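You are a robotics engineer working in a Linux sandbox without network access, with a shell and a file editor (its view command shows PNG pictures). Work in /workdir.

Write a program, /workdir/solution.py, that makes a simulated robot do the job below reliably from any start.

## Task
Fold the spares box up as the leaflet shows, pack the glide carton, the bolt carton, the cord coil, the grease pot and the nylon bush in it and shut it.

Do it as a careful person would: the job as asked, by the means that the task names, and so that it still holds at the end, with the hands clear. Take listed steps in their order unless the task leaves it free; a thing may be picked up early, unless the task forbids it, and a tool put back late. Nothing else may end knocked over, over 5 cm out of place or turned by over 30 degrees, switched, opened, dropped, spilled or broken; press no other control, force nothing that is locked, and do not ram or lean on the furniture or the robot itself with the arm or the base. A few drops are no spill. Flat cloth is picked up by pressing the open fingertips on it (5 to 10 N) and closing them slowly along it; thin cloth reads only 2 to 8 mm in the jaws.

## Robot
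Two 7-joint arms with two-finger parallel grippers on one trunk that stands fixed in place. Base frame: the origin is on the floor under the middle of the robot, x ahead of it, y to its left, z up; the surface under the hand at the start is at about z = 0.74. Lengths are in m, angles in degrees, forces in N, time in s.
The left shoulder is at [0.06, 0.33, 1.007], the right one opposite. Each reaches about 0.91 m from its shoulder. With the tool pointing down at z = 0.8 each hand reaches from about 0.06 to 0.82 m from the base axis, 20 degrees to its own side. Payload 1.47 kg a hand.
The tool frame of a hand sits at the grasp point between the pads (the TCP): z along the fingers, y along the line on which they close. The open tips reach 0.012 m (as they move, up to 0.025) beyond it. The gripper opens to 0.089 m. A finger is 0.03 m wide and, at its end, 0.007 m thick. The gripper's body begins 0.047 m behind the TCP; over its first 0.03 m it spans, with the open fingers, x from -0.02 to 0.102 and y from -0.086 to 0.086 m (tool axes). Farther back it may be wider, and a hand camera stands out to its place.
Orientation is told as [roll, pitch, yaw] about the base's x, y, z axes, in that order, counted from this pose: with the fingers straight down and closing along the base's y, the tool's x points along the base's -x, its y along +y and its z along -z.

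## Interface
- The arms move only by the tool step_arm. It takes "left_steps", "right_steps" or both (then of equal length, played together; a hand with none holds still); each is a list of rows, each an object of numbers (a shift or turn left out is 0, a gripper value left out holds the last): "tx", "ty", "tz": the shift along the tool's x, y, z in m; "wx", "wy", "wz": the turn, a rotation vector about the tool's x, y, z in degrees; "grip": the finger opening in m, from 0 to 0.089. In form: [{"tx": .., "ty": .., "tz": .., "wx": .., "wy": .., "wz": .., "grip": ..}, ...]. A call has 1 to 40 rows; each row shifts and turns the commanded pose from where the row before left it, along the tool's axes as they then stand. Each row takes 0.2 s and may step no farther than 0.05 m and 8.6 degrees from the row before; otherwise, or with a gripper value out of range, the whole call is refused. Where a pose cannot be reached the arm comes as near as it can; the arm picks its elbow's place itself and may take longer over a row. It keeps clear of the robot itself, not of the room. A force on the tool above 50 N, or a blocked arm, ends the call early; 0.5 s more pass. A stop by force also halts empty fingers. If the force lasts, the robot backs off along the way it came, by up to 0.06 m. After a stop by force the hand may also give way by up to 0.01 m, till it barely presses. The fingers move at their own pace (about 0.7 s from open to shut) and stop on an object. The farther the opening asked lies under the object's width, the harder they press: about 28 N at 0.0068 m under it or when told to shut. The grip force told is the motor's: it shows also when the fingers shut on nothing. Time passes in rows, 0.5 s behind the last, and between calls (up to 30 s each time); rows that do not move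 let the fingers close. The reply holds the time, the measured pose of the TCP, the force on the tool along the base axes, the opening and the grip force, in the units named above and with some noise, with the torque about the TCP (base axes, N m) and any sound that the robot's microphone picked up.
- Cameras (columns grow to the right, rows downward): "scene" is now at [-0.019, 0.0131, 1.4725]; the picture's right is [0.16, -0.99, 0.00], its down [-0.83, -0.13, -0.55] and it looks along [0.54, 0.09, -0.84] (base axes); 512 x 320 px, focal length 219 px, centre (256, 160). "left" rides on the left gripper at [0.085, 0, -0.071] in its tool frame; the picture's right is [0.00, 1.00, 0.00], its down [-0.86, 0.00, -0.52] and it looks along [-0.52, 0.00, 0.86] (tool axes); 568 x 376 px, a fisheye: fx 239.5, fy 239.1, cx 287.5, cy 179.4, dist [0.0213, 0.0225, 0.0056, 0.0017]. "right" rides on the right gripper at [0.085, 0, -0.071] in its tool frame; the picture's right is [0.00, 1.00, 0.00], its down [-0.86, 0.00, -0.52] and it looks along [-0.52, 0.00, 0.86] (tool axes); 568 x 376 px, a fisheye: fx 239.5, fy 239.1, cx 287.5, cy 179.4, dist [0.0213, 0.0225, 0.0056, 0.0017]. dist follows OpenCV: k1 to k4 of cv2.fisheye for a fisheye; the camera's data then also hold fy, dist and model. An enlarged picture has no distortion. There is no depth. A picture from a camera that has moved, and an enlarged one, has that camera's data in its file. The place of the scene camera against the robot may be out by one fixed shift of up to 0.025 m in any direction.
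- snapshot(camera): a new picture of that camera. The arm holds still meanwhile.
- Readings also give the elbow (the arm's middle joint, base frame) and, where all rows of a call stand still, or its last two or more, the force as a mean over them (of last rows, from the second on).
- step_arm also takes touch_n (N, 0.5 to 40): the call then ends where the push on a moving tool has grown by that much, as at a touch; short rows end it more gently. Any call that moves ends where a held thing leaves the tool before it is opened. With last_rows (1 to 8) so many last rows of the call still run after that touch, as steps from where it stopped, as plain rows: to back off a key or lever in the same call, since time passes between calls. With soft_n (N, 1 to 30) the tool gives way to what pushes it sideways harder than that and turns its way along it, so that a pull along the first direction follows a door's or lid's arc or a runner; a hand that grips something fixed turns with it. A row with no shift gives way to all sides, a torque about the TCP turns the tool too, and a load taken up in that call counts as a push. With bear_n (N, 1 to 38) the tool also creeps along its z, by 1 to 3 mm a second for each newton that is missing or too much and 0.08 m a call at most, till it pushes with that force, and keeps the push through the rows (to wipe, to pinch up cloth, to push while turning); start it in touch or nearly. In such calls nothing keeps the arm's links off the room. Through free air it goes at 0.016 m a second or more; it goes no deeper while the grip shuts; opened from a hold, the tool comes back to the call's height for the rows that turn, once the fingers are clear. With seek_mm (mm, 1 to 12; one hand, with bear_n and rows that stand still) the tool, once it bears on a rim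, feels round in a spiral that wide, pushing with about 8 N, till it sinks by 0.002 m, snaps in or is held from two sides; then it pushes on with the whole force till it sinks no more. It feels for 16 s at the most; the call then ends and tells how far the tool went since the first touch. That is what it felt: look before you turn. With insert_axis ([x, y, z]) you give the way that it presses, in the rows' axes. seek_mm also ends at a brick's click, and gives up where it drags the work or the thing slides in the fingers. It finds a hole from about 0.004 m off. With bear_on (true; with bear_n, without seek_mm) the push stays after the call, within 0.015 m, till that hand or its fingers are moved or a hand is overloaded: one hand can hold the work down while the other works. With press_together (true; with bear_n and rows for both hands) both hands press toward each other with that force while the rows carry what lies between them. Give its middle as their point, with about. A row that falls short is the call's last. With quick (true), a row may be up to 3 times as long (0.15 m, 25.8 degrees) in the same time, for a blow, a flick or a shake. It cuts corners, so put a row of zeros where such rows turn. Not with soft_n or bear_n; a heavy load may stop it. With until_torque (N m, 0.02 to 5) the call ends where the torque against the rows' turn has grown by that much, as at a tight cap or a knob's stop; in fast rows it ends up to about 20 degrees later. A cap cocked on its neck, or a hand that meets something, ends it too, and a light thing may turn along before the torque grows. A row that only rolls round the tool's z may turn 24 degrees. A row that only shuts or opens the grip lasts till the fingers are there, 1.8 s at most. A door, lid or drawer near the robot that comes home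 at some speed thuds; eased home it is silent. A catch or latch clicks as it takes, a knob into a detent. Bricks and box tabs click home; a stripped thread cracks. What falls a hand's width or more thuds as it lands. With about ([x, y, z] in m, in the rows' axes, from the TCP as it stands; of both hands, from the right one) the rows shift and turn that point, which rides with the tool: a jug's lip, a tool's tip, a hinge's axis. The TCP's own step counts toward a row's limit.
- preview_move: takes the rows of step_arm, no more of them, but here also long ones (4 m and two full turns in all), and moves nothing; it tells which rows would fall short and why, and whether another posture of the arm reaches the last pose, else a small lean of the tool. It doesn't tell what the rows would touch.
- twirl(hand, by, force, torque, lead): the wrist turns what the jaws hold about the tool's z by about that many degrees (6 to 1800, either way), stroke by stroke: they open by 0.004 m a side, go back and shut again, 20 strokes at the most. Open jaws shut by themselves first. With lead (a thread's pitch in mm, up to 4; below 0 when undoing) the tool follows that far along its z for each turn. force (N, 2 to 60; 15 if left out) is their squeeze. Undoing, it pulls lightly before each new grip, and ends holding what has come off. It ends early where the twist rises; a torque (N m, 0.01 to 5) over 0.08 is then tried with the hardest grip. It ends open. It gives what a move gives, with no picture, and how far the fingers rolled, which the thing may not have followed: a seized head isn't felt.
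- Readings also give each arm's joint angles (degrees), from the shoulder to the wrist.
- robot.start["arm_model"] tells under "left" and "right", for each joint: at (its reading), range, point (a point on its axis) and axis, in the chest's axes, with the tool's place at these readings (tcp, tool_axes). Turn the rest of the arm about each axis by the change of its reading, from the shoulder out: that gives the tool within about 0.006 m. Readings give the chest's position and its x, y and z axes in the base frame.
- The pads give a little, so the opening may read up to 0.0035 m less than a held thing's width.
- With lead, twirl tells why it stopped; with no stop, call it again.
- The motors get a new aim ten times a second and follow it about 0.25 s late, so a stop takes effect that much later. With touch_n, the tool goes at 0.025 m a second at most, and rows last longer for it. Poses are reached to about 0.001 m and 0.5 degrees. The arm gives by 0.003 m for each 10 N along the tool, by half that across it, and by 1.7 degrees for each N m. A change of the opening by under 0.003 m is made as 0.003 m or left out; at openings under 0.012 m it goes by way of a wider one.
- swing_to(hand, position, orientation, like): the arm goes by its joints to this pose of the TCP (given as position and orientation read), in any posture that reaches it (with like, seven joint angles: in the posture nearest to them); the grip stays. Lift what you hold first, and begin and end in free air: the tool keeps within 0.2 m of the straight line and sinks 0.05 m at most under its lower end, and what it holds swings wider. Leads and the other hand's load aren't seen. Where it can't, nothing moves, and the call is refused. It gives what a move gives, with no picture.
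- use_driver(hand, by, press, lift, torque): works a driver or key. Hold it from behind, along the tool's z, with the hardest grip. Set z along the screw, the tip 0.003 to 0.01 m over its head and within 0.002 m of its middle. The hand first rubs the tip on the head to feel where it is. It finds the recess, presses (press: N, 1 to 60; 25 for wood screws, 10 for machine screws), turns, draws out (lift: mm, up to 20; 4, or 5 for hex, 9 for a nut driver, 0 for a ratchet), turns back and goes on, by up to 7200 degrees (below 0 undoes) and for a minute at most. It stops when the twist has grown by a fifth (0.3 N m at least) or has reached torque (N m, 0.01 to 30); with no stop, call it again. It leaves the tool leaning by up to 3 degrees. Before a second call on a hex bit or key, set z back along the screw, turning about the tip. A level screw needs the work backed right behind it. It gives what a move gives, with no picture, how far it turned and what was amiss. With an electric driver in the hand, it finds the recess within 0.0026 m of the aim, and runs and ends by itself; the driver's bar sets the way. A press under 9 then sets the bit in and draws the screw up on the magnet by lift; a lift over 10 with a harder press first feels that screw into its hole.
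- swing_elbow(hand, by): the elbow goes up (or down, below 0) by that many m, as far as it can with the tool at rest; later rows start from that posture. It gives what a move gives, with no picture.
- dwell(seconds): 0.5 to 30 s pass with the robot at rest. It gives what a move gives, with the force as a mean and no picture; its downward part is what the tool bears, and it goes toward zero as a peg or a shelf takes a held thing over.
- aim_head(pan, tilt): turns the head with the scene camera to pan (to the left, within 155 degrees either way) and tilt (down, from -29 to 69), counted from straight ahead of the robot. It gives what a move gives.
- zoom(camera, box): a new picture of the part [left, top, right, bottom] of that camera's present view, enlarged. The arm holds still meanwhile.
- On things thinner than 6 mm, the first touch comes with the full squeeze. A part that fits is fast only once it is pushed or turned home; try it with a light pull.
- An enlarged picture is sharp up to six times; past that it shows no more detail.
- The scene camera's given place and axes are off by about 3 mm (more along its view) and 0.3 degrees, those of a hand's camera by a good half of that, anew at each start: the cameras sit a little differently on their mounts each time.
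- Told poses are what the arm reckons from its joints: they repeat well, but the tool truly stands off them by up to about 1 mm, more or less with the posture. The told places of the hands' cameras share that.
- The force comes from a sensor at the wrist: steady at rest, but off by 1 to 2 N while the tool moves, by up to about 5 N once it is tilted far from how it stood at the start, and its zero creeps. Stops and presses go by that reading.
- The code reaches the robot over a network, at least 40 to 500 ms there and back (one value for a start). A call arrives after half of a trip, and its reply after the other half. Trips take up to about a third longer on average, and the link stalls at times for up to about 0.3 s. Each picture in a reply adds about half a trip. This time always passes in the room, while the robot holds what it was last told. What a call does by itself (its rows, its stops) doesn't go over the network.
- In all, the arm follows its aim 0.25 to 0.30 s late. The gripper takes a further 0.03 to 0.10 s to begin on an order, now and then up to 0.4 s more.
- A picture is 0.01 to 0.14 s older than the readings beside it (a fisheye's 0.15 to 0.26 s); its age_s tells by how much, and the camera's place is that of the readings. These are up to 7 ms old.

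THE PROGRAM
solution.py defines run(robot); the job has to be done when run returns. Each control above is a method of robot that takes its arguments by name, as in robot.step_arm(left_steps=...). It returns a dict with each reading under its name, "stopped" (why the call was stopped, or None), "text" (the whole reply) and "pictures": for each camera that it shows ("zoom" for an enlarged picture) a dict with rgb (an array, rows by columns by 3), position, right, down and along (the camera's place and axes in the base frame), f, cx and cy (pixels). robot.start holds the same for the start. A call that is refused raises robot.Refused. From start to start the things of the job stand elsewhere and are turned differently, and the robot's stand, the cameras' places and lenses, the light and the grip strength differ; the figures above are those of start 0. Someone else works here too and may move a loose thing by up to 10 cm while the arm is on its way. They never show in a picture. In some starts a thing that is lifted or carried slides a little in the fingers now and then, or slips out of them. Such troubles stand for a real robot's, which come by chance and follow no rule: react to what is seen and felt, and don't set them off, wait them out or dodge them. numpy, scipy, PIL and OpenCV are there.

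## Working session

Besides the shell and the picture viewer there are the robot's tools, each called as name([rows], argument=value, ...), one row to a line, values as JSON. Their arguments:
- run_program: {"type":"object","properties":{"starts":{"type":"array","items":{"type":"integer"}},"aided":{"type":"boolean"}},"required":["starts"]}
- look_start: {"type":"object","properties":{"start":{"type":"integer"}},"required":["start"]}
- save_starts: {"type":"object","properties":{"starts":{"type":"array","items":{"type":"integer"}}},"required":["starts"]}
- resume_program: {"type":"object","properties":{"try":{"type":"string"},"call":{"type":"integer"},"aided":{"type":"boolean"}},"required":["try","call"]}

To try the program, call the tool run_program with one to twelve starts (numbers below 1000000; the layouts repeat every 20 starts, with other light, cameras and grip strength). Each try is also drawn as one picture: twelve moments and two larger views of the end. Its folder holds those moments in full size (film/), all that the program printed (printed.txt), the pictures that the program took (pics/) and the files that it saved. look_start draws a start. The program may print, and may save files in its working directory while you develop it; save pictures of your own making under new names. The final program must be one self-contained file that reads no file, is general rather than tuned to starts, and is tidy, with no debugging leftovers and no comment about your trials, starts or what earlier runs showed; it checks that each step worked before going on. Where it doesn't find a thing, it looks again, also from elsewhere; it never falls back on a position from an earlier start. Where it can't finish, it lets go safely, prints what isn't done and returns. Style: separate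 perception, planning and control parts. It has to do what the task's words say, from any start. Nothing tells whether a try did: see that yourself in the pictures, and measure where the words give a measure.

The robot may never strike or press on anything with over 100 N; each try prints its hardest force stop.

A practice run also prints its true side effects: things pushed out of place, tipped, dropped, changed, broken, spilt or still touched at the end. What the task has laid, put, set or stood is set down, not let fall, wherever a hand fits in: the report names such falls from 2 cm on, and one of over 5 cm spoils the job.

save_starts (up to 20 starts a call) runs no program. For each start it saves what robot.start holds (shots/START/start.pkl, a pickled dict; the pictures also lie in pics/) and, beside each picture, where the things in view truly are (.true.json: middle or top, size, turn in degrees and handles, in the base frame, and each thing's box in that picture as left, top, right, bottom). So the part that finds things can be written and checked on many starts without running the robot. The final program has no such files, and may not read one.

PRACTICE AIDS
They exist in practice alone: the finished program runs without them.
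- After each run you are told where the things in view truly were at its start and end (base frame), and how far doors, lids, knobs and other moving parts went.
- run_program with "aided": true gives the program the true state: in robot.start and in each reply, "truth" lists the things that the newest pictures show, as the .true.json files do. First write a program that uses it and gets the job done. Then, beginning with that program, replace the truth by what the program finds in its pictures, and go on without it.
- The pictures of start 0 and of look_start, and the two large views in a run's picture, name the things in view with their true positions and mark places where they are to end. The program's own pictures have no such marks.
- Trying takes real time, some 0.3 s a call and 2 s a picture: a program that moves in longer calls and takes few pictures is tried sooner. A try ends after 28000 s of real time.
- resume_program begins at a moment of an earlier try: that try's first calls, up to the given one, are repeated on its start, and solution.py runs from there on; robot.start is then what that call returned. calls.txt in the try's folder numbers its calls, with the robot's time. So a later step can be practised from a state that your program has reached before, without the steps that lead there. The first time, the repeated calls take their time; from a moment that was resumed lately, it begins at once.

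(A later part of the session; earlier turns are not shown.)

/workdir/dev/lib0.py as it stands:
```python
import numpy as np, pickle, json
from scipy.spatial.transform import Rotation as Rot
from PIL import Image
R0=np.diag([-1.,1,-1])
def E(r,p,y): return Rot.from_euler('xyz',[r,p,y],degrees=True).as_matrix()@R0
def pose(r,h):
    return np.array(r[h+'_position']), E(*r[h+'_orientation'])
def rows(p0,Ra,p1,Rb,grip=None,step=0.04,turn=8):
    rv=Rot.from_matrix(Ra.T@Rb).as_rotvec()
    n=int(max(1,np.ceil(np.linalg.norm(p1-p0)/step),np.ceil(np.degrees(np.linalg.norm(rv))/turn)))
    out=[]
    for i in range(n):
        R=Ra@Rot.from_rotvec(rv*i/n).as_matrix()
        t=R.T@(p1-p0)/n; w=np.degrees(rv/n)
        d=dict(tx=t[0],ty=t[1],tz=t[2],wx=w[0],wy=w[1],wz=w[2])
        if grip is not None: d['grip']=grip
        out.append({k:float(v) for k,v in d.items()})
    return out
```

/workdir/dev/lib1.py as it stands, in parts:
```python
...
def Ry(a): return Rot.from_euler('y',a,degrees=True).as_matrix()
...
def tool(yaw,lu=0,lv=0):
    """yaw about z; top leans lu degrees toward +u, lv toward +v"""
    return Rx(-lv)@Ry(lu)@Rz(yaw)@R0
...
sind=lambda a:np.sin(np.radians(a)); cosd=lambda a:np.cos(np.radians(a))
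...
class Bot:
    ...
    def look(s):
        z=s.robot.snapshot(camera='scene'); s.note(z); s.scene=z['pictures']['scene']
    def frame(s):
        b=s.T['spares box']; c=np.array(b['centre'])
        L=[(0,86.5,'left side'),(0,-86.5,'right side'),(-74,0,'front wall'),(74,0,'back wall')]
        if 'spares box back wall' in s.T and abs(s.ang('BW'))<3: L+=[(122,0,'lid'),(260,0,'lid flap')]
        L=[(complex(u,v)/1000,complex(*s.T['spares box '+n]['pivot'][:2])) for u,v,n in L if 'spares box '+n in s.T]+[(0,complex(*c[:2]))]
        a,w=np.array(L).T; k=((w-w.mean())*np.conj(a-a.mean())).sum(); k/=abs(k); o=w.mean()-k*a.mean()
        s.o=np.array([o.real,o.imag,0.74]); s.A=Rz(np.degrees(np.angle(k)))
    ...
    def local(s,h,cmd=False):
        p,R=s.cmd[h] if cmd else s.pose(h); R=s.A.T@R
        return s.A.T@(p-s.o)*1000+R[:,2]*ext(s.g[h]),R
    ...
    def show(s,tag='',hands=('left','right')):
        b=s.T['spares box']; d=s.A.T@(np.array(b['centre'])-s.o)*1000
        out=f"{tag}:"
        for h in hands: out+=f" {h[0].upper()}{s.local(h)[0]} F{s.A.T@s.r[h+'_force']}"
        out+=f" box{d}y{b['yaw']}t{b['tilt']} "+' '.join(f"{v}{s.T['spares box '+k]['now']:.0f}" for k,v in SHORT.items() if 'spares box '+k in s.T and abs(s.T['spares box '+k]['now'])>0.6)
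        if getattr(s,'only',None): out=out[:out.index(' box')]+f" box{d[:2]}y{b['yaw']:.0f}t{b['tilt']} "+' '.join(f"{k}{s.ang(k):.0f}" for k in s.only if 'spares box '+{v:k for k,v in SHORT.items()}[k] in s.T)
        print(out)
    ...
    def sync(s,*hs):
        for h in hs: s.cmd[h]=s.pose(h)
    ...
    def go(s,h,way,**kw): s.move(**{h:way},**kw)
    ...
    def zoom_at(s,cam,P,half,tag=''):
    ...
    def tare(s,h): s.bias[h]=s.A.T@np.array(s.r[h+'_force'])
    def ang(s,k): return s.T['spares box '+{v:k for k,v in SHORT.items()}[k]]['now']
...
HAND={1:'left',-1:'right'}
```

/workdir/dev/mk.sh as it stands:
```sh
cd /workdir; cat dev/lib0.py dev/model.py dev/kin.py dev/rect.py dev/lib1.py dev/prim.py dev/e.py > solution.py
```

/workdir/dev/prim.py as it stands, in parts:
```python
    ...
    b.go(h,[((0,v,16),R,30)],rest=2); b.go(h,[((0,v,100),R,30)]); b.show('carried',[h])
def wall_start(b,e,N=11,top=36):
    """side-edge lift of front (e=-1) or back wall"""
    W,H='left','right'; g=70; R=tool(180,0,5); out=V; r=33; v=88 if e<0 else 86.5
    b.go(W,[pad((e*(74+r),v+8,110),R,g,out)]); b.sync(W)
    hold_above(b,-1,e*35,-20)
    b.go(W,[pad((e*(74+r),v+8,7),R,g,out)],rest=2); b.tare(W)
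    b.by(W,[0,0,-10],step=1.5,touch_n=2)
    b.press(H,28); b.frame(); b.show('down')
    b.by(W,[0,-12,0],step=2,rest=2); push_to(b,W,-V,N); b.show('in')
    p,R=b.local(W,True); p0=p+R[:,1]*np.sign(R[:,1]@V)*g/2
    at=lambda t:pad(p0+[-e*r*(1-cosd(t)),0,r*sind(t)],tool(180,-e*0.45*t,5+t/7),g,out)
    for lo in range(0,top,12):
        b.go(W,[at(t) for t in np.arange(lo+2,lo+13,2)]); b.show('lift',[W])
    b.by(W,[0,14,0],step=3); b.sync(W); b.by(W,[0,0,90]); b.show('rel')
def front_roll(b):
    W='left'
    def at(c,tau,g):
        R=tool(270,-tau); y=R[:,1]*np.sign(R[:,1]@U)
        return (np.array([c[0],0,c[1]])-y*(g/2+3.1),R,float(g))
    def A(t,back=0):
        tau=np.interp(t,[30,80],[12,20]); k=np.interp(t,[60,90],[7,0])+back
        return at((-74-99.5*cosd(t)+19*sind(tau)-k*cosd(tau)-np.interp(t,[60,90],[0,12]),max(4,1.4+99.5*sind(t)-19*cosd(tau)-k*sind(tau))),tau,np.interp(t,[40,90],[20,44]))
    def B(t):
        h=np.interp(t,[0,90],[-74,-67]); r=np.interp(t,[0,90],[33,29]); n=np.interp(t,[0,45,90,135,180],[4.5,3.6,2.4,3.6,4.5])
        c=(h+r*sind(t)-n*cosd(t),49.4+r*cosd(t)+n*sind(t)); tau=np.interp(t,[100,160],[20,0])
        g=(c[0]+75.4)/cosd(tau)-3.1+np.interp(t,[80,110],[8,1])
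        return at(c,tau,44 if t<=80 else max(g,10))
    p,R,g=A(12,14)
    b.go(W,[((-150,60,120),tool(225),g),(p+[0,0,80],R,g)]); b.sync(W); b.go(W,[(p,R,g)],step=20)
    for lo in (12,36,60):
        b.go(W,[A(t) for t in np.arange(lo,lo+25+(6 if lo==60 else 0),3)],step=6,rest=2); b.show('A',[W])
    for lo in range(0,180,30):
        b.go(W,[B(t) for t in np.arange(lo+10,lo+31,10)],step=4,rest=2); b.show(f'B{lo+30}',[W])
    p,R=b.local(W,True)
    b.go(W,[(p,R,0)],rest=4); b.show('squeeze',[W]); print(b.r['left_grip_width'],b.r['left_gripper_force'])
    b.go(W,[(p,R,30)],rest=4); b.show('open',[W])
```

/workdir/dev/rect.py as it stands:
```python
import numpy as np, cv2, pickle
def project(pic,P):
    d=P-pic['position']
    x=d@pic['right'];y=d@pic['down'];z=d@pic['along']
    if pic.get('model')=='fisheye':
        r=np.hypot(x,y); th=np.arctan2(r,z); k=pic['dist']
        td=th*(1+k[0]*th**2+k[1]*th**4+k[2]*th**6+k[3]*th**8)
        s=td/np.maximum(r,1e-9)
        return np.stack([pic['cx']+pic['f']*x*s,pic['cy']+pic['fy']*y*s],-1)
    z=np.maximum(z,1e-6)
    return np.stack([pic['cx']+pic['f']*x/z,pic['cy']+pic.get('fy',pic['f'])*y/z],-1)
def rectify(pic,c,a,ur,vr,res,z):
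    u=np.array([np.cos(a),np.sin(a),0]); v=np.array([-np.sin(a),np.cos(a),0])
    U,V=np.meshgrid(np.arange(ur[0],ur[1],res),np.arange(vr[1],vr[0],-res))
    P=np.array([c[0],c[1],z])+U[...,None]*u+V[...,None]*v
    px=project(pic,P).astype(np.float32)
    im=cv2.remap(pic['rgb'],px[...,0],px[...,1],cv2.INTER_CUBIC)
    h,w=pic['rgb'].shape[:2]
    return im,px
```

resume_program(try="019_start12", call=97, aided=true)

```text
start 12: the program ran to its end; ended at 351 s after 35 calls; force stops 0; side effects: spares box is still touched; picture: runs/025_start12/film.png
truly, at the start (base frame, m): spares box middle [0.454, 0.195, 0.741], turned -91.0 degrees; glide carton middle [0.504, -0.051, 0.759], turned -92.0 degrees; spares box inside top [0.455, 0.195, 0.743], turned -91.0 degrees; bolt carton middle [0.501, -0.144, 0.759], turned -92.0 degrees; cord coil middle [0.588, -0.099, 0.758], turned -92.0 degrees; grease pot middle [0.419, -0.048, 0.759], turned -92.0 degrees; nylon bush middle [0.416, -0.138, 0.759], turned -92.0 degrees; spares board middle [0.503, -0.096, 0.744], turned -92.0 degrees; spares box front wall middle [0.355, 0.197, 0.741], turned to -0.0 degrees (shut 90.0, open 0.0); spares box wall top middle [0.328, 0.197, 0.741], turned to -0.0 degrees (shut 90.0, open 0.0); spares box right side middle [0.452, 0.085, 0.741], turned to 0.0 degrees (shut 90.0, open 0.0); spares box left side middle [0.455, 0.306, 0.741], turned to 0.0 degrees (shut 90.0, open 0.0); spares box inner wall middle [0.301, 0.197, 0.741], turned to -0.0 degrees (shut 90.0, open 0.0); spares box right front ear middle [0.352, 0.086, 0.741], turned to -0.0 degrees (shut 90.0, open 0.0); spares box back wall middle [0.552, 0.194, 0.741], turned to -0.0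 degrees (shut 90.0, open 0.0); spares box left front ear middle [0.355, 0.307, 0.741], turned to -0.0 degrees (shut 90.0, open 0.0)
truly, at the end (base frame, m): spares box middle [0.501, 0.187, 0.741], turned -89.0 degrees; glide carton middle [0.504, -0.051, 0.759], turned -92.0 degrees; spares box inside top [0.503, 0.187, 0.743], turned -89.0 degrees; bolt carton middle [0.501, -0.144, 0.759], turned -92.0 degrees; cord coil middle [0.588, -0.099, 0.758], turned -92.0 degrees; grease pot middle [0.419, -0.048, 0.759], turned -92.0 degrees; nylon bush middle [0.416, -0.138, 0.759], turned -92.0 degrees; spares box left front ear middle [0.432, 0.249, 0.771], turned to 93.7 degrees (shut 90.0, open 0.0); spares box right front ear middle [0.434, 0.123, 0.771], turned to 93.7 degrees (shut 90.0, open 0.0); spares box front wall middle [0.403, 0.186, 0.741], turned to 0.0 degrees (shut 90.0, open 0.0); spares box wall top middle [0.376, 0.185, 0.742], turned to 0.0 degrees (shut 90.0, open 0.0); spares box right side middle [0.503, 0.096, 0.765], turned to 77.9 degrees (shut 90.0, open 0.0); spares box inner wall middle [0.349, 0.185, 0.742], turned to -0.0 degrees (shut 90.0, open 0.0); spares box right back ear middle [0.57, 0.123, 0.771], turned to 95.6 degrees (shut 90.0, open 0.0); spares box left side middle [0.5, 0.278, 0.765], turned to 79.3 degrees (shut 90.0, open 0.0); spares box back wall middle [0.6, 0.189, 0.741], turned to 0.0 degrees (shut 90.0, open 0.0)
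truly, parts that move: spares box front wall turns from 90 (shut) to 0 (open) degrees: -0 at the start, -0 to 12.9 on the way, 0 at the end; spares box wall top turns from 90 (shut) to 0 (open) degrees: -0 at the start, -0 to -0 on the way, 0 at the end; spares box right side turns from 90 (shut) to 0 (open) degrees: 0 at the start, 0 to 78.2 on the way, 77.9 at the end; spares box left side turns from 90 (shut) to 0 (open) degrees: 0 at the start, 0 to 79.4 on the way, 79.3 at the end; spares box inner wall turns from 90 (shut) to 0 (open) degrees: -0 at the start, -0 to -0 on the way, -0 at the end; spares box right front ear turns from 90 (shut) to 0 (open) degrees: -0 at the start, -0 to 93.7 on the way, 93.7 at the end; spares box back wall turns from 90 (shut) to 0 (open) degrees: -0 at the start, -0 to 0.1 on the way, 0 at the end; spares box left front ear turns from 90 (shut) to 0 (open) degrees: -0 at the start, -0 to 93.7 on the way, 93.7 at the end
in: L[-110.1   50.9    2.7] F[ 1.2 12.   1.2] box[0.4 0.2]y-90t0 FW0 WT-0 IW-0
l3: L[-110.7   50.9    3.6] F[-0.9 11.2  1.6] box[0.4 0.2]y-90t0 FW2 WT-0 IW-0
l6: L[-110.5   50.8    5.9] F[-0.5 11.1  0.2] box[0.4 0.2]y-90t0 FW6 WT-0 IW-0
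l9: L[-110.9   51.     7.6] F[ 0.1  9.9 -0.5] box[0.4 0.2]y-90t0 FW7 WT-0 IW-0
l12: L[-110.5   50.9    8.8] F[-0.6 10.4 -1.5] box[0.4 0.2]y-90t0 FW8 WT-0 IW-0
l16: L[-110.5   51.3   10.6] F[-0.3 10.1 -3.2] box[0.4 0.2]y-90t0 FW9 WT-0 IW-0
l20: L[-110.2   51.1   11.6] F[ 0.5 10.  -5.8] box[0.4 0.2]y-90t0 FW11 WT-0 IW-0
l25: L[-110.1   50.9   13.8] F[-0.7 10.  -6.9] box[0.4 0.2]y-89t0 FW13 WT-0 IW-0
l30: L[-106.3   46.1   20.7] F[-0.  -0.2 -0.2] box[0.4 0.2]y-89t0 FW0 WT-0 IW-0
rel: L[-106.1   60.5   20.8] F[-0.2 -0.4 -0.3] box[0.4 0.2]y-89t0 FW0 WT-0 IW-0
in: L[-109.6   50.5    2.6] F[ 1.4 10.6  1.4] box[1.4 0.2]y-89t0 FW0 WT-0 IW-0
l3: L[-110.3   50.2    3.8] F[ 1.1  9.2 -0.3] box[0.4 0.2]y-89t0 FW1 WT-0 IW-0
l6: L[-108.5   46.3    7.1] F[ 0.3 -0.5 -0.1] box[0.4 0.2]y-89t0 FW0 WT0 IW-0
rel: L[-108.7   60.7    6.8] F[ 0.1 -0.6 -0.2] box[0.4 0.2]y-89t0 FW0 WT0 IW-0
```

```bash
cd /workdir
python3 - <<'E'
s=open('dev/prim.py').read()
a=s.index('def wall_start'); e=s.index('def front_roll')
s=s[:a]+'''def pinch_wall(b,s,u=15,v=90,z=13):
    h=HAND[s]; R=tool(180*s)
    b.go(h,[((u,s*(v+2),100),R,40)]); b.sync(h); b.go(h,[((u,s*(v+1),z),R,40)],step=20)
    b.go(h,[((u,s*86.5,z),R,0)],rest=3)
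    b.grip=(np.array([u,s*86.5,z]),R)
def pitch(b,a,u0,dz=0):
    """tool pose with the blank pitched by a (front up positive) about u=u0"""
    p,R=b.grip; c=np.array([u0,0,0]); Q=Ry(a)
    return (c+Q@(p-c)+[0,0,dz],Q@R)
'''+s[e:]
s=s.replace("return (np.array([c[0],0,c[1]])-y","return (np.array([c[0],8,c[1]])-y")
s=s.replace("b.go(W,[(p,R,g)],step=20)\n","""b.go('right',[pitch(b,5,74)],turn=1,rest=2); b.go(W,[(p,R,g)],step=20); b.tare(W); b.show('pitched')
    b.go(W,[A(12)],step=3,rest=2); b.show('in')
    b.go('right',[pitch(b,0,74,-2.5)],turn=1,rest=2); b.show('flat')
""")
open('dev/prim.py','w').write(s)
E
cat > dev/e.py <<'E'
def run(robot):
    b=Bot(robot); b.look(); b.frame(); b.only='LS RS LFE RFE FW WT IW'.split()
    b.go('left',[((-60,120,130),None)])
    pinch_wall(b,-1); b.frame()
    front_roll(b)
E
sh dev/mk.sh
```

```text
(no output)
```

resume_program(try="019_start12", call=97, aided=true)

```text
start 12: the program ran to its end; ended at 342 s after 21 calls; force stops 0; side effects: spares box right side is still touched; spares box inner is still touched; picture: runs/026_start12/film.png
truly, at the start (base frame, m): spares box middle [0.454, 0.195, 0.741], turned -91.0 degrees; glide carton middle [0.504, -0.051, 0.759], turned -92.0 degrees; spares box inside top [0.455, 0.195, 0.743], turned -91.0 degrees; bolt carton middle [0.501, -0.144, 0.759], turned -92.0 degrees; cord coil middle [0.588, -0.099, 0.758], turned -92.0 degrees; grease pot middle [0.419, -0.048, 0.759], turned -92.0 degrees; nylon bush middle [0.416, -0.138, 0.759], turned -92.0 degrees; spares board middle [0.503, -0.096, 0.744], turned -92.0 degrees; spares box front wall middle [0.355, 0.197, 0.741], turned to -0.0 degrees (shut 90.0, open 0.0); spares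 box wall top middle [0.328, 0.197, 0.741], turned to -0.0 degrees (shut 90.0, open 0.0); spares box right side middle [0.452, 0.085, 0.741], turned to 0.0 degrees (shut 90.0, open 0.0); spares box left side middle [0.455, 0.306, 0.741], turned to 0.0 degrees (shut 90.0, open 0.0); spares box inner wall middle [0.301, 0.197, 0.741], turned to -0.0 degrees (shut 90.0, open 0.0); spares box right front ear middle [0.352, 0.086, 0.741], turned to -0.0 degrees (shut 90.0, open 0.0); spares box back wall middle [0.552, 0.194, 0.741], turned to -0.0 degrees (shut 90.0, open 0.0); spares box left front ear middle [0.355, 0.307, 0.741], turned to -0.0 degrees (shut 90.0, open 0.0)
truly, at the end (base frame, m): spares box middle [0.502, 0.184, 0.741], turned -91.0 degrees; glide carton middle [0.504, -0.051, 0.759], turned -92.0 degrees; spares box inside top [0.504, 0.184, 0.743], turned -91.0 degrees; bolt carton middle [0.501, -0.144, 0.759], turned -92.0 degrees; cord coil middle [0.588, -0.099, 0.758], turned -92.0 degrees; grease pot middle [0.419, -0.048, 0.759], turned -92.0 degrees; nylon bush middle [0.416, -0.138, 0.759], turned -92.0 degrees; spares box wall top middle [0.427, 0.185, 0.79], turned to 81.3 degrees (shut 90.0, open 0.0); spares box right side middle [0.501, 0.098, 0.766], turned to 89.8 degrees (shut 90.0, open 0.0); spares box front wall middle [0.426, 0.185, 0.766], turned to 84.4 degrees (shut 90.0, open 0.0); spares box inner wall middle [0.454, 0.185, 0.795], turned to 4.1 degrees (shut 90.0, open 0.0); spares box left front ear middle [0.433, 0.244, 0.767], turned to 91.3 degrees (shut 90.0, open 0.0); spares box right back ear middle [0.57, 0.124, 0.766], turned to 95.6 degrees (shut 90.0, open 0.0); spares box right front ear middle [0.433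, 0.128, 0.766], turned to 93.9 degrees (shut 90.0, open 0.0); spares box left side middle [0.503, 0.272, 0.766], turned to 86.6 degrees (shut 90.0, open 0.0); spares box back wall middle [0.601, 0.183, 0.741], turned to 0.0 degrees (shut 90.0, open 0.0)
truly, parts that move: spares box front wall turns from 90 (shut) to 0 (open) degrees: -0 at the start, -0.9 to 91.4 on the way, 84.4 at the end; spares box wall top turns from 90 (shut) to 0 (open) degrees: -0 at the start, -0 to 92.4 on the way, 81.3 at the end; spares box right side turns from 90 (shut) to 0 (open) degrees: 0 at the start, 0 to 90.1 on the way, 89.8 at the end; spares box left side turns from 90 (shut) to 0 (open) degrees: 0 at the start, 0 to 89.5 on the way, 86.6 at the end; spares box inner wall turns from 90 (shut) to 0 (open) degrees: -0 at the start, -0 to 14.3 on the way, 4.1 at the end; spares box right front ear turns from 90 (shut) to 0 (open) degrees: -0 at the start, -0 to 113.2 on the way, 93.9 at the end; spares box back wall turns from 90 (shut) to 0 (open) degrees: -0 at the start, -0 to 4.3 on the way, 0 at the end; spares box left front ear turns from 90 (shut) to 0 (open) degrees: -0 at the start, -0 to 100.1 on the way, 91.3 at the end
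pitched: L[-200.4    7.2    1.7] F[ 0.5 -0.1 -0.2] R[ 16.5 -85.9  18.5] F[-0.5  0.   0.7] box[-0.2  0.2]y-90t4 LS79 RS90 LFE94 RFE94 FW0 WT-0 IW-0
in: L[-190.5    8.2    0.4] F[-10.1   0.8   5.1] R[ 19.1 -88.3  18.7] F[ 3.6 -0.7 -0.2] box[ 2.8 -1.8]y-90t4 LS79 RS90 LFE94 RFE94 FW-1 WT-0 IW-0
flat: L[-190.5    8.2    0.4] F[-9.7  0.7  4.6] R[ 17.7 -87.6  13.8] F[ 3.1 -1.1  4.2] box[ 2.8 -0.8]y-90t0 LS79 RS90 LFE94 RFE94 FW7 WT4 IW3
A: L[-171.     8.2   36.7] F[-3.5  0.3  0. ] box[ 2.8 -0.8]y-90t0 LS79 RS90 LFE94 RFE94 FW23 WT10 IW9
A: L[-141.6    7.4   62.8] F[-2.6 -0.7  0.8] box[ 2.8 -0.8]y-90t0 LS79 RS90 LFE94 RFE94 FW50 WT11 IW10
A: L[-103.1    7.4   74.6] F[-1.2 -0.6  0.1] box[1.8 0.2]y-90t0 LS79 RS90 LFE94 RFE94 FW86 WT7 IW6
B30: L[-82.4   6.9  71.2] F[-2.8 -0.1  2.2] box[1.8 0.2]y-90t0 LS79 RS90 LFE94 RFE103 FW91 WT16 IW13
B60: L[-66.4   6.1  61.8] F[-1.7 -0.1  4.8] box[1.8 0.2]y-90t0 LS79 RS90 LFE96 RFE104 FW91 WT33 IW12
B90: L[-57.1   5.8  47.5] F[-0.1 -1.3  6.3] box[1.8 0.2]y-90t0 LS80 RS90 LFE98 RFE104 FW91 WT46 IW14
B120: L[-58.5   5.2  35.3] F[-2.4 -1.1  5.3] box[ 4.8 -0.8]y-91t0 LS80 RS90 LFE98 RFE108 FW91 WT45 IW7
B150: L[-61.    5.1  31.4] F[-4.8  0.4 15.4] box[ 4.8 -0.8]y-91t0 LS83 RS90 LFE100 RFE113 FW91 WT60 IW6
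B180: L[-62.6   4.7  30.3] F[ 1.2  0.5 19.2] box[ 4.8 -0.8]y-91t0 LS84 RS90 LFE100 RFE98 FW91 WT67 IW4
squeeze: L[-65.3   5.1  27.6] F[ 0.3 -0.8 13.4] box[ 4.8 -0.8]y-91t0 LS90 RS90 LFE95 RFE94 FW87 WT92 IW4
0.0313 18.2
open: L[-67.9   5.5  23.7] F[ 0.2 -1.8  5.3] box[ 2.8 -0.8]y-91t0 LS87 RS90 LFE91 RFE94 FW84 WT81 IW4
```

```bash
cd /workdir; d=$(ls -d runs/* | tail -1); head -c 700 $d/printed.txt
```

```text
pitched: L[-200.4    7.2    1.7] F[ 0.5 -0.1 -0.2] R[ 16.5 -85.9  18.5] F[-0.5  0.   0.7] box[-0.2  0.2]y-90t4 LS79 RS90 LFE94 RFE94 FW0 WT-0 IW-0
in: L[-190.5    8.2    0.4] F[-10.1   0.8   5.1] R[ 19.1 -88.3  18.7] F[ 3.6 -0.7 -0.2] box[ 2.8 -1.8]y-90t4 LS79 RS90 LFE94 RFE94 FW-1 WT-0 IW-0
flat: L[-190.5    8.2    0.4] F[-9.7  0.7  4.6] R[ 17.7 -87.6  13.8] F[ 3.1 -1.1  4.2] box[ 2.8 -0.8]y-90t0 LS79 RS90 LFE94 RFE94 FW7 WT4 IW3
A: L[-171.     8.2   36.7] F[-3.5  0.3  0. ] box[ 2.8 -0.8]y-90t0 LS79 RS90 LFE94 RFE94 FW23 WT10 IW9
A: L[-141.6    7.4   62.8] F[-2.6 -0.7  0.8] box[ 2.8 -0.8]y-90t0 LS79 RS90 LFE94 RFE94 FW50 WT11 IW10
A: L[-103.1    7.4   74.6] F[-1.2 -0.6  0.1] box[1.8 0.2]y-9
```

```bash
cd /workdir; ls runs/026_start12/film; tail -12 runs/026_start12/calls.txt | tr '\n' ';'; python3 -c "
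from PIL import Image
im=Image.open('runs/026_start12/film.png'); im.crop((0,600,1280,1000)).save('/tmp/a.png')"
```

```text
00_288s.png
01_288s.png
02_291s.png
03_291s.png
04_307s.png
05_307s.png
06_323s.png
07_323s.png
08_342s.png
09_342s.png
10_342s.png
11_342s.png
107 309.1 s step_arm;108 312.1 s step_arm;109 315.2 s step_arm;110 318.6 s step_arm;111 321.0 s step_arm;112 323.4 s step_arm;113 326.4 s step_arm;114 328.4 s step_arm;115 330.8 s step_arm;116 332.6 s step_arm;117 339.3 s step_arm;118 342.1 s step_arm;
```

View /tmp/a.png

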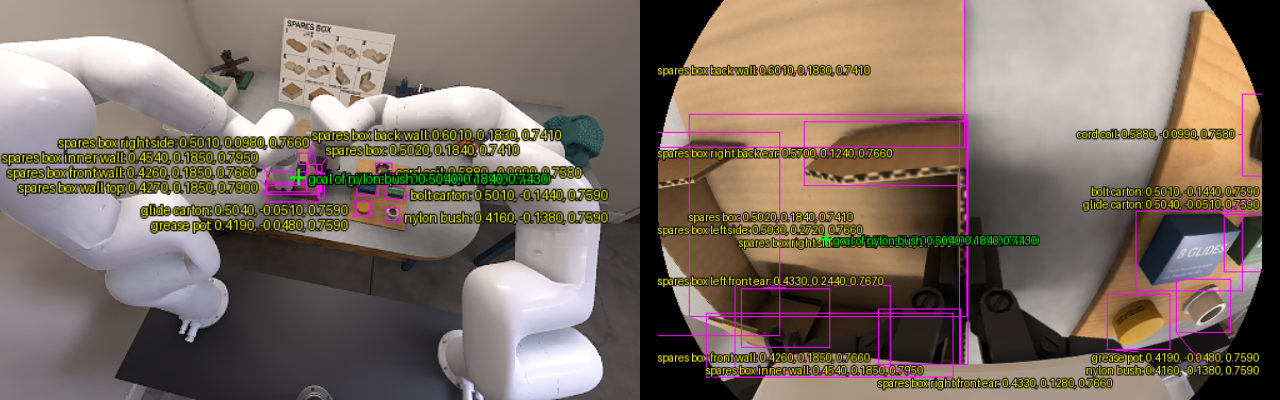

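```bash
cd /workdir; cat > dev/e.py <<'E'
def run(robot):
    b=Bot(robot); b.look(); b.frame(); b.only='FW WT IW'.split(); W='left'
    def at(c,tau,g):
        R=tool(270,-tau); y=R[:,1]*np.sign(R[:,1]@U)
        return (np.array([c[0],8,c[1]])-y*(g/2+3.1),R,float(g))
    ims=[]
    for c in ((-79,83),(-59,79),(-44,70),(-34,56)):
        b.go(W,[at(c,20,44)],step=4,rest=2); b.show(str(c),[W])
        z=b.robot.zoom(camera='left',box=[134,120,434,376]); ims.append(z['pictures']['zoom']['rgb'])
    Image.fromarray(np.vstack([np.hstack(ims[:2]),np.hstack(ims[2:])])).save('m.png')
E
sh dev/mk.sh
```

```text
(no output)
```

resume_program(try="026_start12", call=110, aided=true)

```text
start 12: the program ran to its end; ended at 330 s after 9 calls; force stops 0; side effects: spares box front is still touched; spares box inner is still touched; spares box right side is still touched; picture: runs/027_start12/film.png
truly, at the start (base frame, m): spares box middle [0.454, 0.195, 0.741], turned -91.0 degrees; glide carton middle [0.504, -0.051, 0.759], turned -92.0 degrees; spares box inside top [0.455, 0.195, 0.743], turned -91.0 degrees; bolt carton middle [0.501, -0.144, 0.759], turned -92.0 degrees; cord coil middle [0.588, -0.099, 0.758], turned -92.0 degrees; grease pot middle [0.419, -0.048, 0.759], turned -92.0 degrees; nylon bush middle [0.416, -0.138, 0.759], turned -92.0 degrees; spares board middle [0.503, -0.096, 0.744], turned -92.0 degrees; spares box front wall middle [0.355, 0.197, 0.741], turned to -0.0 degrees (shut 90.0, open 0.0); spares box wall top middle [0.328, 0.197, 0.741], turned to -0.0 degrees (shut 90.0, open 0.0); spares box right side middle [0.452, 0.085, 0.741], turned to 0.0 degrees (shut 90.0, open 0.0); spares box left side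 middle [0.455, 0.306, 0.741], turned to 0.0 degrees (shut 90.0, open 0.0); spares box inner wall middle [0.301, 0.197, 0.741], turned to -0.0 degrees (shut 90.0, open 0.0); spares box right front ear middle [0.352, 0.086, 0.741], turned to -0.0 degrees (shut 90.0, open 0.0); spares box back wall middle [0.552, 0.194, 0.741], turned to -0.0 degrees (shut 90.0, open 0.0); spares box left front ear middle [0.355, 0.307, 0.741], turned to -0.0 degrees (shut 90.0, open 0.0)
truly, at the end (base frame, m): spares box middle [0.501, 0.185, 0.741], turned -90.0 degrees; glide carton middle [0.504, -0.051, 0.759], turned -92.0 degrees; spares box inside top [0.503, 0.185, 0.743], turned -90.0 degrees; bolt carton middle [0.501, -0.144, 0.759], turned -92.0 degrees; cord coil middle [0.588, -0.099, 0.758], turned -92.0 degrees; grease pot middle [0.419, -0.048, 0.759], turned -92.0 degrees; nylon bush middle [0.416, -0.138, 0.759], turned -92.0 degrees; spares box inner wall middle [0.454, 0.185, 0.805], turned to 13.4 degrees (shut 90.0, open 0.0); spares box right side middle [0.501, 0.098, 0.766], turned to 89.4 degrees (shut 90.0, open 0.0); spares box wall top middle [0.431, 0.185, 0.792], turned to 46.3 degrees (shut 90.0, open 0.0); spares box front wall middle [0.427, 0.185, 0.766], turned to 91.4 degrees (shut 90.0, open 0.0); spares box right back ear middle [0.569, 0.125, 0.766], turned to 95.6 degrees (shut 90.0, open 0.0); spares box left front ear middle [0.435, 0.247, 0.77], turned to 98.7 degrees (shut 90.0, open 0.0); spares box right front ear middle [0.441, 0.125, 0.766], turned to 112.4 degrees (shut 90.0, open 0.0); spares box left side middle [0.501, 0.275, 0.765], turned to 80.4 degrees (shut 90.0, open 0.0); spares box back wall middle [0.599, 0.184, 0.741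], turned to 0.0 degrees (shut 90.0, open 0.0)
truly, parts that move: spares box front wall turns from 90 (shut) to 0 (open) degrees: -0 at the start, -0.9 to 91.4 on the way, 91.4 at the end; spares box wall top turns from 90 (shut) to 0 (open) degrees: -0 at the start, -0 to 46.3 on the way, 46.3 at the end; spares box right side turns from 90 (shut) to 0 (open) degrees: 0 at the start, 0 to 90.1 on the way, 89.4 at the end; spares box left side turns from 90 (shut) to 0 (open) degrees: 0 at the start, 0 to 80.4 on the way, 80.4 at the end; spares box inner wall turns from 90 (shut) to 0 (open) degrees: -0 at the start, -0 to 13.7 on the way, 13.4 at the end; spares box right front ear turns from 90 (shut) to 0 (open) degrees: -0 at the start, -0 to 112.4 on the way, 112.4 at the end; spares box back wall turns from 90 (shut) to 0 (open) degrees: -0 at the start, -0 to 4.3 on the way, 0 at the end; spares box left front ear turns from 90 (shut) to 0 (open) degrees: -0 at the start, -0 to 98.7 on the way, 98.7 at the end
(-79, 83): L[-102.1    7.3   74.6] F[-1.  -0.9 -0.2] box[-0.   0.4]y-90t0 FW88 WT6 IW6
(-59, 79): L[-82.1   7.7  70.8] F[-2.7  0.4  1. ] box[-0.   0.4]y-90t0 FW91 WT16 IW12
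(-44, 70): L[-65.7   7.5  63.5] F[-1.5  1.   4.6] box[-0.   0.4]y-90t0 FW91 WT33 IW13
(-34, 56): L[-57.1   6.1  48.8] F[-3.  -2.7  3.8] box[-0.   0.4]y-90t0 FW91 WT46 IW14
```

View /workdir/runs/027_start12/m.png

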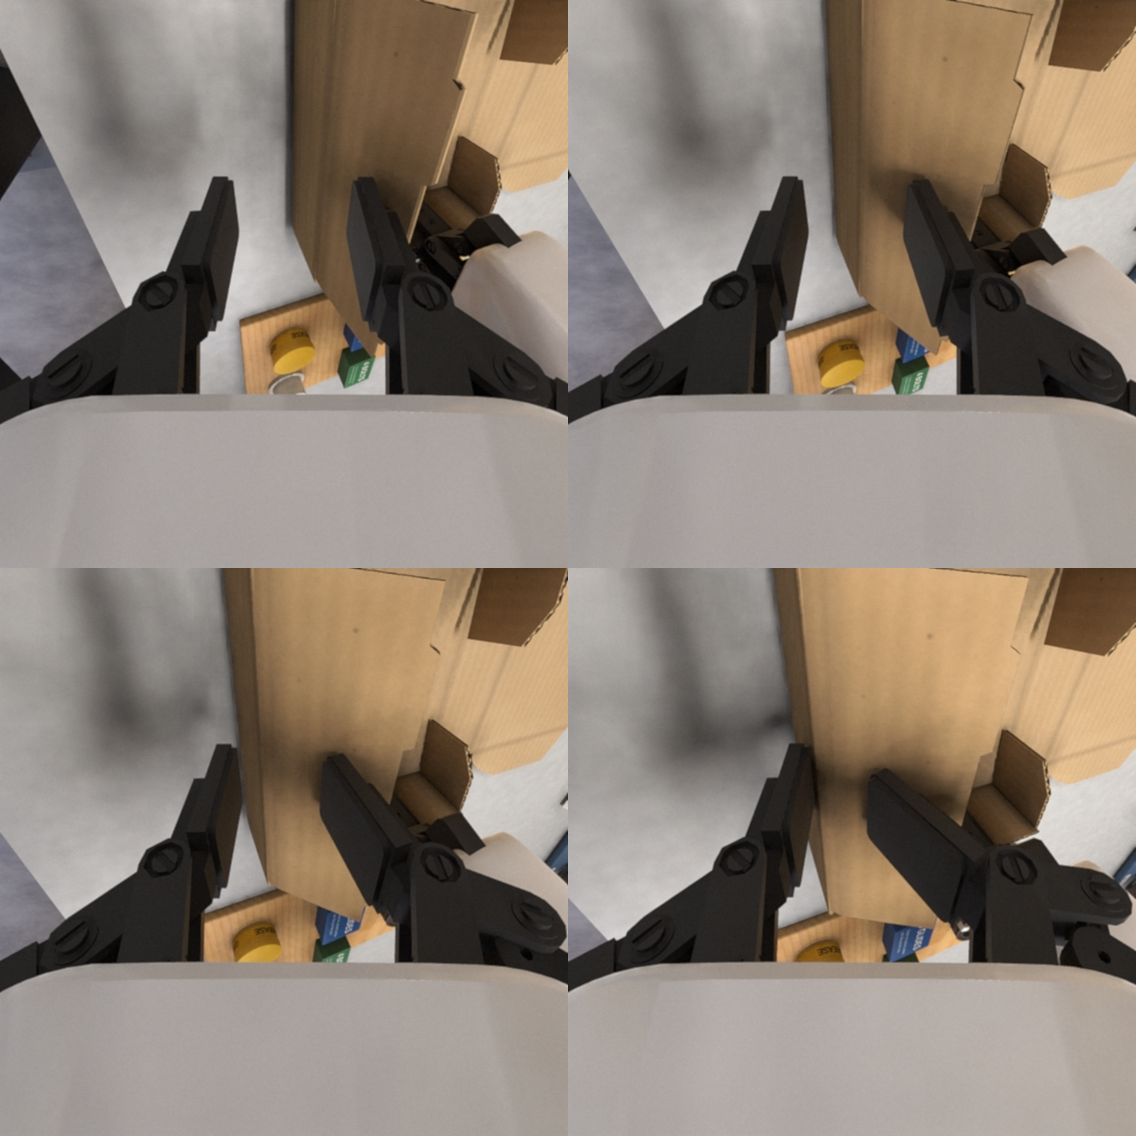

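```bash
cd /workdir
python3 - <<'E'
s=open('dev/prim.py').read()
a=s.index('def front_roll')
s=s[:a]+'''PROFILE=np.array([(-6.2,0),(6.2,0),(-12.7,8),(12.7,8)])
def shut_touch(point,n,tau):
    """tip (u,z) of shut fingers leaning tau toward -u that touch the plane with normal n at point"""
    P=PROFILE@np.array([[cosd(tau),sind(tau)],[-sind(tau),cosd(tau)]]); n=np.array(n)
    return np.array(point)-n*(P@n).min()
def front_roll(b):
    W='left'; v=20
    def shut(c,tau): return (np.array([c[0],v,c[1]]),tool(270,-tau),0)
    def inner(c,tau,g):
        R=tool(270,-tau); y=R[:,1]*np.sign(R[:,1]@U)
        return (np.array([c[0],v,c[1]])-y*(g/2+3.1),R,float(g))
    def A(t,back=0):
        tau=np.interp(t,[30,80],[12,20]); k=np.interp(t,[12,30,60,90],[12,10.7,10.7,15])+back
        return shut((-74-99.5*cosd(t)+18*sind(tau)-k*cosd(tau),max(4,1.4+99.5*sind(t)-18*cosd(tau)-k*sind(tau))),tau)
    def surf(t,r):
        h=np.interp(t,[0,90],[-74,-67]); n=np.array([-cosd(t),sind(t)])
        return np.array([h+r*sind(t),49.4+r*cosd(t)])+1.4*n,n
    B=lambda t,tau=20:shut(shut_touch(*surf(t,np.interp(t,[0,90],[34,32])),tau),tau)
    def C(t,extra=0):
        p,n=surf(t,np.interp(t,[95,180],[36,31])); tau=np.interp(t,[110,165],[20,0])
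        c=p+3.1*np.array([cosd(tau),sind(tau)])
        return inner(c,tau,max((c[0]+75.4)/cosd(tau)-3.1+extra,9))
    p,R,g=A(12,14)
    b.go(W,[((-150,60,120),tool(225),g),(p+[0,0,80],R,g)]); b.sync(W)
    b.go('right',[pitch(b,5.5,74)],turn=1,rest=2); b.go(W,[(p,R,g)],step=20); b.tare(W)
    b.go(W,[A(12)],step=3,rest=2); b.show('in',[W])
    b.go('right',[pitch(b,0,74,-2.5)],turn=1,rest=2); b.show('flat',[W])
    b.go(W,[A(t) for t in np.arange(12,91,3)],step=6,rest=2); b.show('A',[W])
    b.go(W,[B(t) for t in np.arange(10,51,10)],step=4,rest=2); b.show('B50',[W])
    b.go(W,[B(t) for t in np.arange(60,91,10)]+[B(95,8),B(95,-6)],step=4,rest=2); b.show('B95',[W])
    c=B(95,-6)[0][[0,2]]+[3.1,-0.3]
    b.go(W,[inner(c,-6,g) for g in np.arange(12,61,4)],rest=2); b.show('open',[W])
    b.go(W,[inner(c,t,60) for t in np.arange(-6,21,4)]+[C(97,e) for e in (12,8,4,1)],rest=2); b.show('strad',[W])
    for lo in (100,130,160):
        b.go(W,[C(t,1) for t in np.arange(lo,min(lo+30,181),4)],step=4,rest=2); b.show(f'C{lo+28}',[W]); print(b.r['left_grip_width'],b.r['left_gripper_force'])
    p,R=b.local(W,True)
    b.go(W,[(p,R,0)],rest=4); b.show('squeeze',[W]); print(b.r['left_grip_width'],b.r['left_gripper_force'])
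    b.go(W,[(p,R,30)],rest=4); b.show('open',[W])
'''
open('dev/prim.py','w').write(s)
E
sed -i 's/pinch_wall(b,-1)/pinch_wall(b,-1,45)/' dev/e.py; cat > dev/e.py <<'E'
def run(robot):
    b=Bot(robot); b.look(); b.frame(); b.only='LS LFE RFE FW WT IW'.split()
    b.go('left',[((-60,120,130),None)])
    pinch_wall(b,-1,42); b.frame()
    front_roll(b)
E
sh dev/mk.sh
```

```text
(no output)
```

resume_program(try="019_start12", call=97, aided=true)

```text
start 12: the program ran to its end; ended at 343 s after 20 calls; force stops 0; side effects: spares box inner is still touched; spares box right side is still touched; picture: runs/028_start12/film.png
truly, at the start (base frame, m): spares box middle [0.454, 0.195, 0.741], turned -91.0 degrees; glide carton middle [0.504, -0.051, 0.759], turned -92.0 degrees; spares box inside top [0.455, 0.195, 0.743], turned -91.0 degrees; bolt carton middle [0.501, -0.144, 0.759], turned -92.0 degrees; cord coil middle [0.588, -0.099, 0.758], turned -92.0 degrees; grease pot middle [0.419, -0.048, 0.759], turned -92.0 degrees; nylon bush middle [0.416, -0.138, 0.759], turned -92.0 degrees; spares board middle [0.503, -0.096, 0.744], turned -92.0 degrees; spares box front wall middle [0.355, 0.197, 0.741], turned to -0.0 degrees (shut 90.0, open 0.0); spares box wall top middle [0.328, 0.197, 0.741], turned to -0.0 degrees (shut 90.0, open 0.0); spares box right side middle [0.452, 0.085, 0.741], turned to 0.0 degrees (shut 90.0, open 0.0); spares box left side middle [0.455, 0.306, 0.741], turned to 0.0 degrees (shut 90.0, open 0.0); spares box inner wall middle [0.301, 0.197, 0.741], turned to -0.0 degrees (shut 90.0, open 0.0); spares box right front ear middle [0.352, 0.086, 0.741], turned to -0.0 degrees (shut 90.0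, open 0.0); spares box back wall middle [0.552, 0.194, 0.741], turned to -0.0 degrees (shut 90.0, open 0.0); spares box left front ear middle [0.355, 0.307, 0.741], turned to -0.0 degrees (shut 90.0, open 0.0)
truly, at the end (base frame, m): spares box middle [0.498, 0.185, 0.741], turned -90.0 degrees; glide carton middle [0.504, -0.051, 0.759], turned -92.0 degrees; spares box inside top [0.5, 0.185, 0.743], turned -90.0 degrees; bolt carton middle [0.501, -0.144, 0.759], turned -92.0 degrees; cord coil middle [0.588, -0.099, 0.758], turned -92.0 degrees; grease pot middle [0.419, -0.048, 0.759], turned -92.0 degrees; nylon bush middle [0.416, -0.138, 0.759], turned -92.0 degrees; spares box wall top middle [0.427, 0.185, 0.789], turned to 94.2 degrees (shut 90.0, open 0.0); spares box inner wall middle [0.44, 0.185, 0.768], turned to 62.3 degrees (shut 90.0, open 0.0); spares box front wall middle [0.424, 0.185, 0.766], turned to 88.6 degrees (shut 90.0, open 0.0); spares box right back ear middle [0.567, 0.126, 0.765], turned to 95.6 degrees (shut 90.0, open 0.0); spares box left front ear middle [0.427, 0.242, 0.766], turned to 89.5 degrees (shut 90.0, open 0.0); spares box right side middle [0.499, 0.099, 0.766], turned to 90.0 degrees (shut 90.0, open 0.0); spares box right front ear middle [0.428, 0.128, 0.766], turned to 89.5 degrees (shut 90.0, open 0.0); spares box left side middle [0.498, 0.272, 0.766], turned to 89.6 degrees (shut 90.0, open 0.0); spares box back wall middle [0.597, 0.186, 0.741], turned to 0.0 degrees (shut 90.0, open 0.0)
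truly, parts that move: spares box front wall turns from 90 (shut) to 0 (open) degrees: -0 at the start, -0 to 91.4 on the way, 88.6 at the end; spares box wall top turns from 90 (shut) to 0 (open) degrees: -0 at the start, -0 to 97.3 on the way, 94.2 at the end; spares box right side turns from 90 (shut) to 0 (open) degrees: 0 at the start, 0 to 90.2 on the way, 90 at the end; spares box left side turns from 90 (shut) to 0 (open) degrees: 0 at the start, 0 to 90 on the way, 89.6 at the end; spares box inner wall turns from 90 (shut) to 0 (open) degrees: -0 at the start, -0 to 67.1 on the way, 62.3 at the end; spares box right front ear turns from 90 (shut) to 0 (open) degrees: -0 at the start, -0 to 111 on the way, 89.5 at the end; spares box back wall turns from 90 (shut) to 0 (open) degrees: -0 at the start, -0 to 5 on the way, 0 at the end; spares box left front ear turns from 90 (shut) to 0 (open) degrees: -0 at the start, -0 to 98.5 on the way, 89.5 at the end
in: L[-180.7   20.     2.9] F[-3.7  0.9 -0.3] box[ 3.6 -1.8]y-90t5 LS79 LFE94 RFE94 FW0 WT-0 IW-0
flat: L[-180.2   20.     3.1] F[-2.7  1.3 -0.9] box[ 2.6 -1.8]y-90t0 LS79 LFE94 RFE94 FW8 WT4 IW4
A: L[-81.9  18.9  78.4] F[-1.3 -0.5  1. ] box[ 2.6 -0.8]y-91t0 LS79 LFE94 RFE94 FW85 WT7 IW6
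B50: L[-47.6  18.9  72.9] F[-4.3  0.3  1.3] box[4.6 0.2]y-91t0 LS79 LFE97 RFE111 FW91 WT37 IW12
B95: L[-32.1  17.6  50.6] F[-0.  -1.   4.3] box[2.6 0.2]y-91t0 LS85 LFE98 RFE100 FW91 WT58 IW38
open: L[-63.5  18.1  52. ] F[ 1.4 -1.4  2.7] box[0.6 0.2]y-90t0 LS86 LFE89 RFE94 FW83 WT68 IW37
strad: L[-53.8  18.6  37. ] F[-1.2 -0.3  0.9] box[0.6 0.2]y-90t0 LS86 LFE93 RFE94 FW86 WT70 IW35
C128: L[-56.5  18.5  25.1] F[-0.6  0.1  2.1] box[0.6 0.2]y-90t0 LS89 LFE93 RFE93 FW90 WT90 IW36
0.038 2.1
C158: L[-64.5  18.5  19.3] F[-0.9  0.3  2.7] box[0.6 0.2]y-90t0 LS90 LFE90 RFE90 FW89 WT97 IW58
0.0229 3.2
C188: L[-67.2  18.4  19.2] F[ 3.7 -1.   2.1] box[-1.4  0.2]y-90t0 LS90 LFE90 RFE90 FW89 WT94 IW66
0.0204 25.4
squeeze: L[-67.4  18.5  19.6] F[ 3.2 -0.8  2.6] box[-1.4  0.2]y-90t0 LS90 LFE90 RFE90 FW89 WT93 IW67
0.0199 25.3
open: L[-70.   18.6  18.4] F[ 1.8 -1.7  2.2] box[-1.4  0.2]y-90t0 LS90 LFE90 RFE90 FW89 WT94 IW62
```

```bash
cd /workdir; tail -6 runs/028_start12/calls.txt | tr '\n' ';'; cat > dev/e.py <<'E'
def run(robot):
    b=Bot(robot); b.look(); b.frame(); b.only='LS LFE RFE FW WT IW'.split(); W='left'
    R=tool(270); v=20
    def P(g,z): return (np.array([-75.4+g/2,v,z]),R,g)
    def rep(t): b.show(t,[W]); print('   ',b.r['left_grip_width'],b.r['left_gripper_force'],[round(b.ang(k),1) for k in ('FW','WT','IW')])
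    b.go(W,[P(30,17),P(34,9)],step=3,rest=2); rep('low')
    for g in (28,24,21,18,15):
        b.go(W,[P(g,9)],rest=3); rep(g)
    b.zoom_at('left',(-65,40,10),70)
    b.go(W,[(P(14,9)[0],R,0)],rest=3); rep('shut')
    b.go(W,[(P(12,15)[0],R,0)],step=1,rest=3); rep('up')
    b.go(W,[(P(12,9)[0],R,0)],step=1,rest=3); rep('down')
    b.go(W,[(P(14,12)[0],R,36)],rest=3); rep('open')
E
sh dev/mk.sh
```

```text
112 330.6 s step_arm;113 333.4 s step_arm;114 336.2 s step_arm;115 338.7 s step_arm;116 340.5 s step_arm;117 342.9 s step_arm;
```

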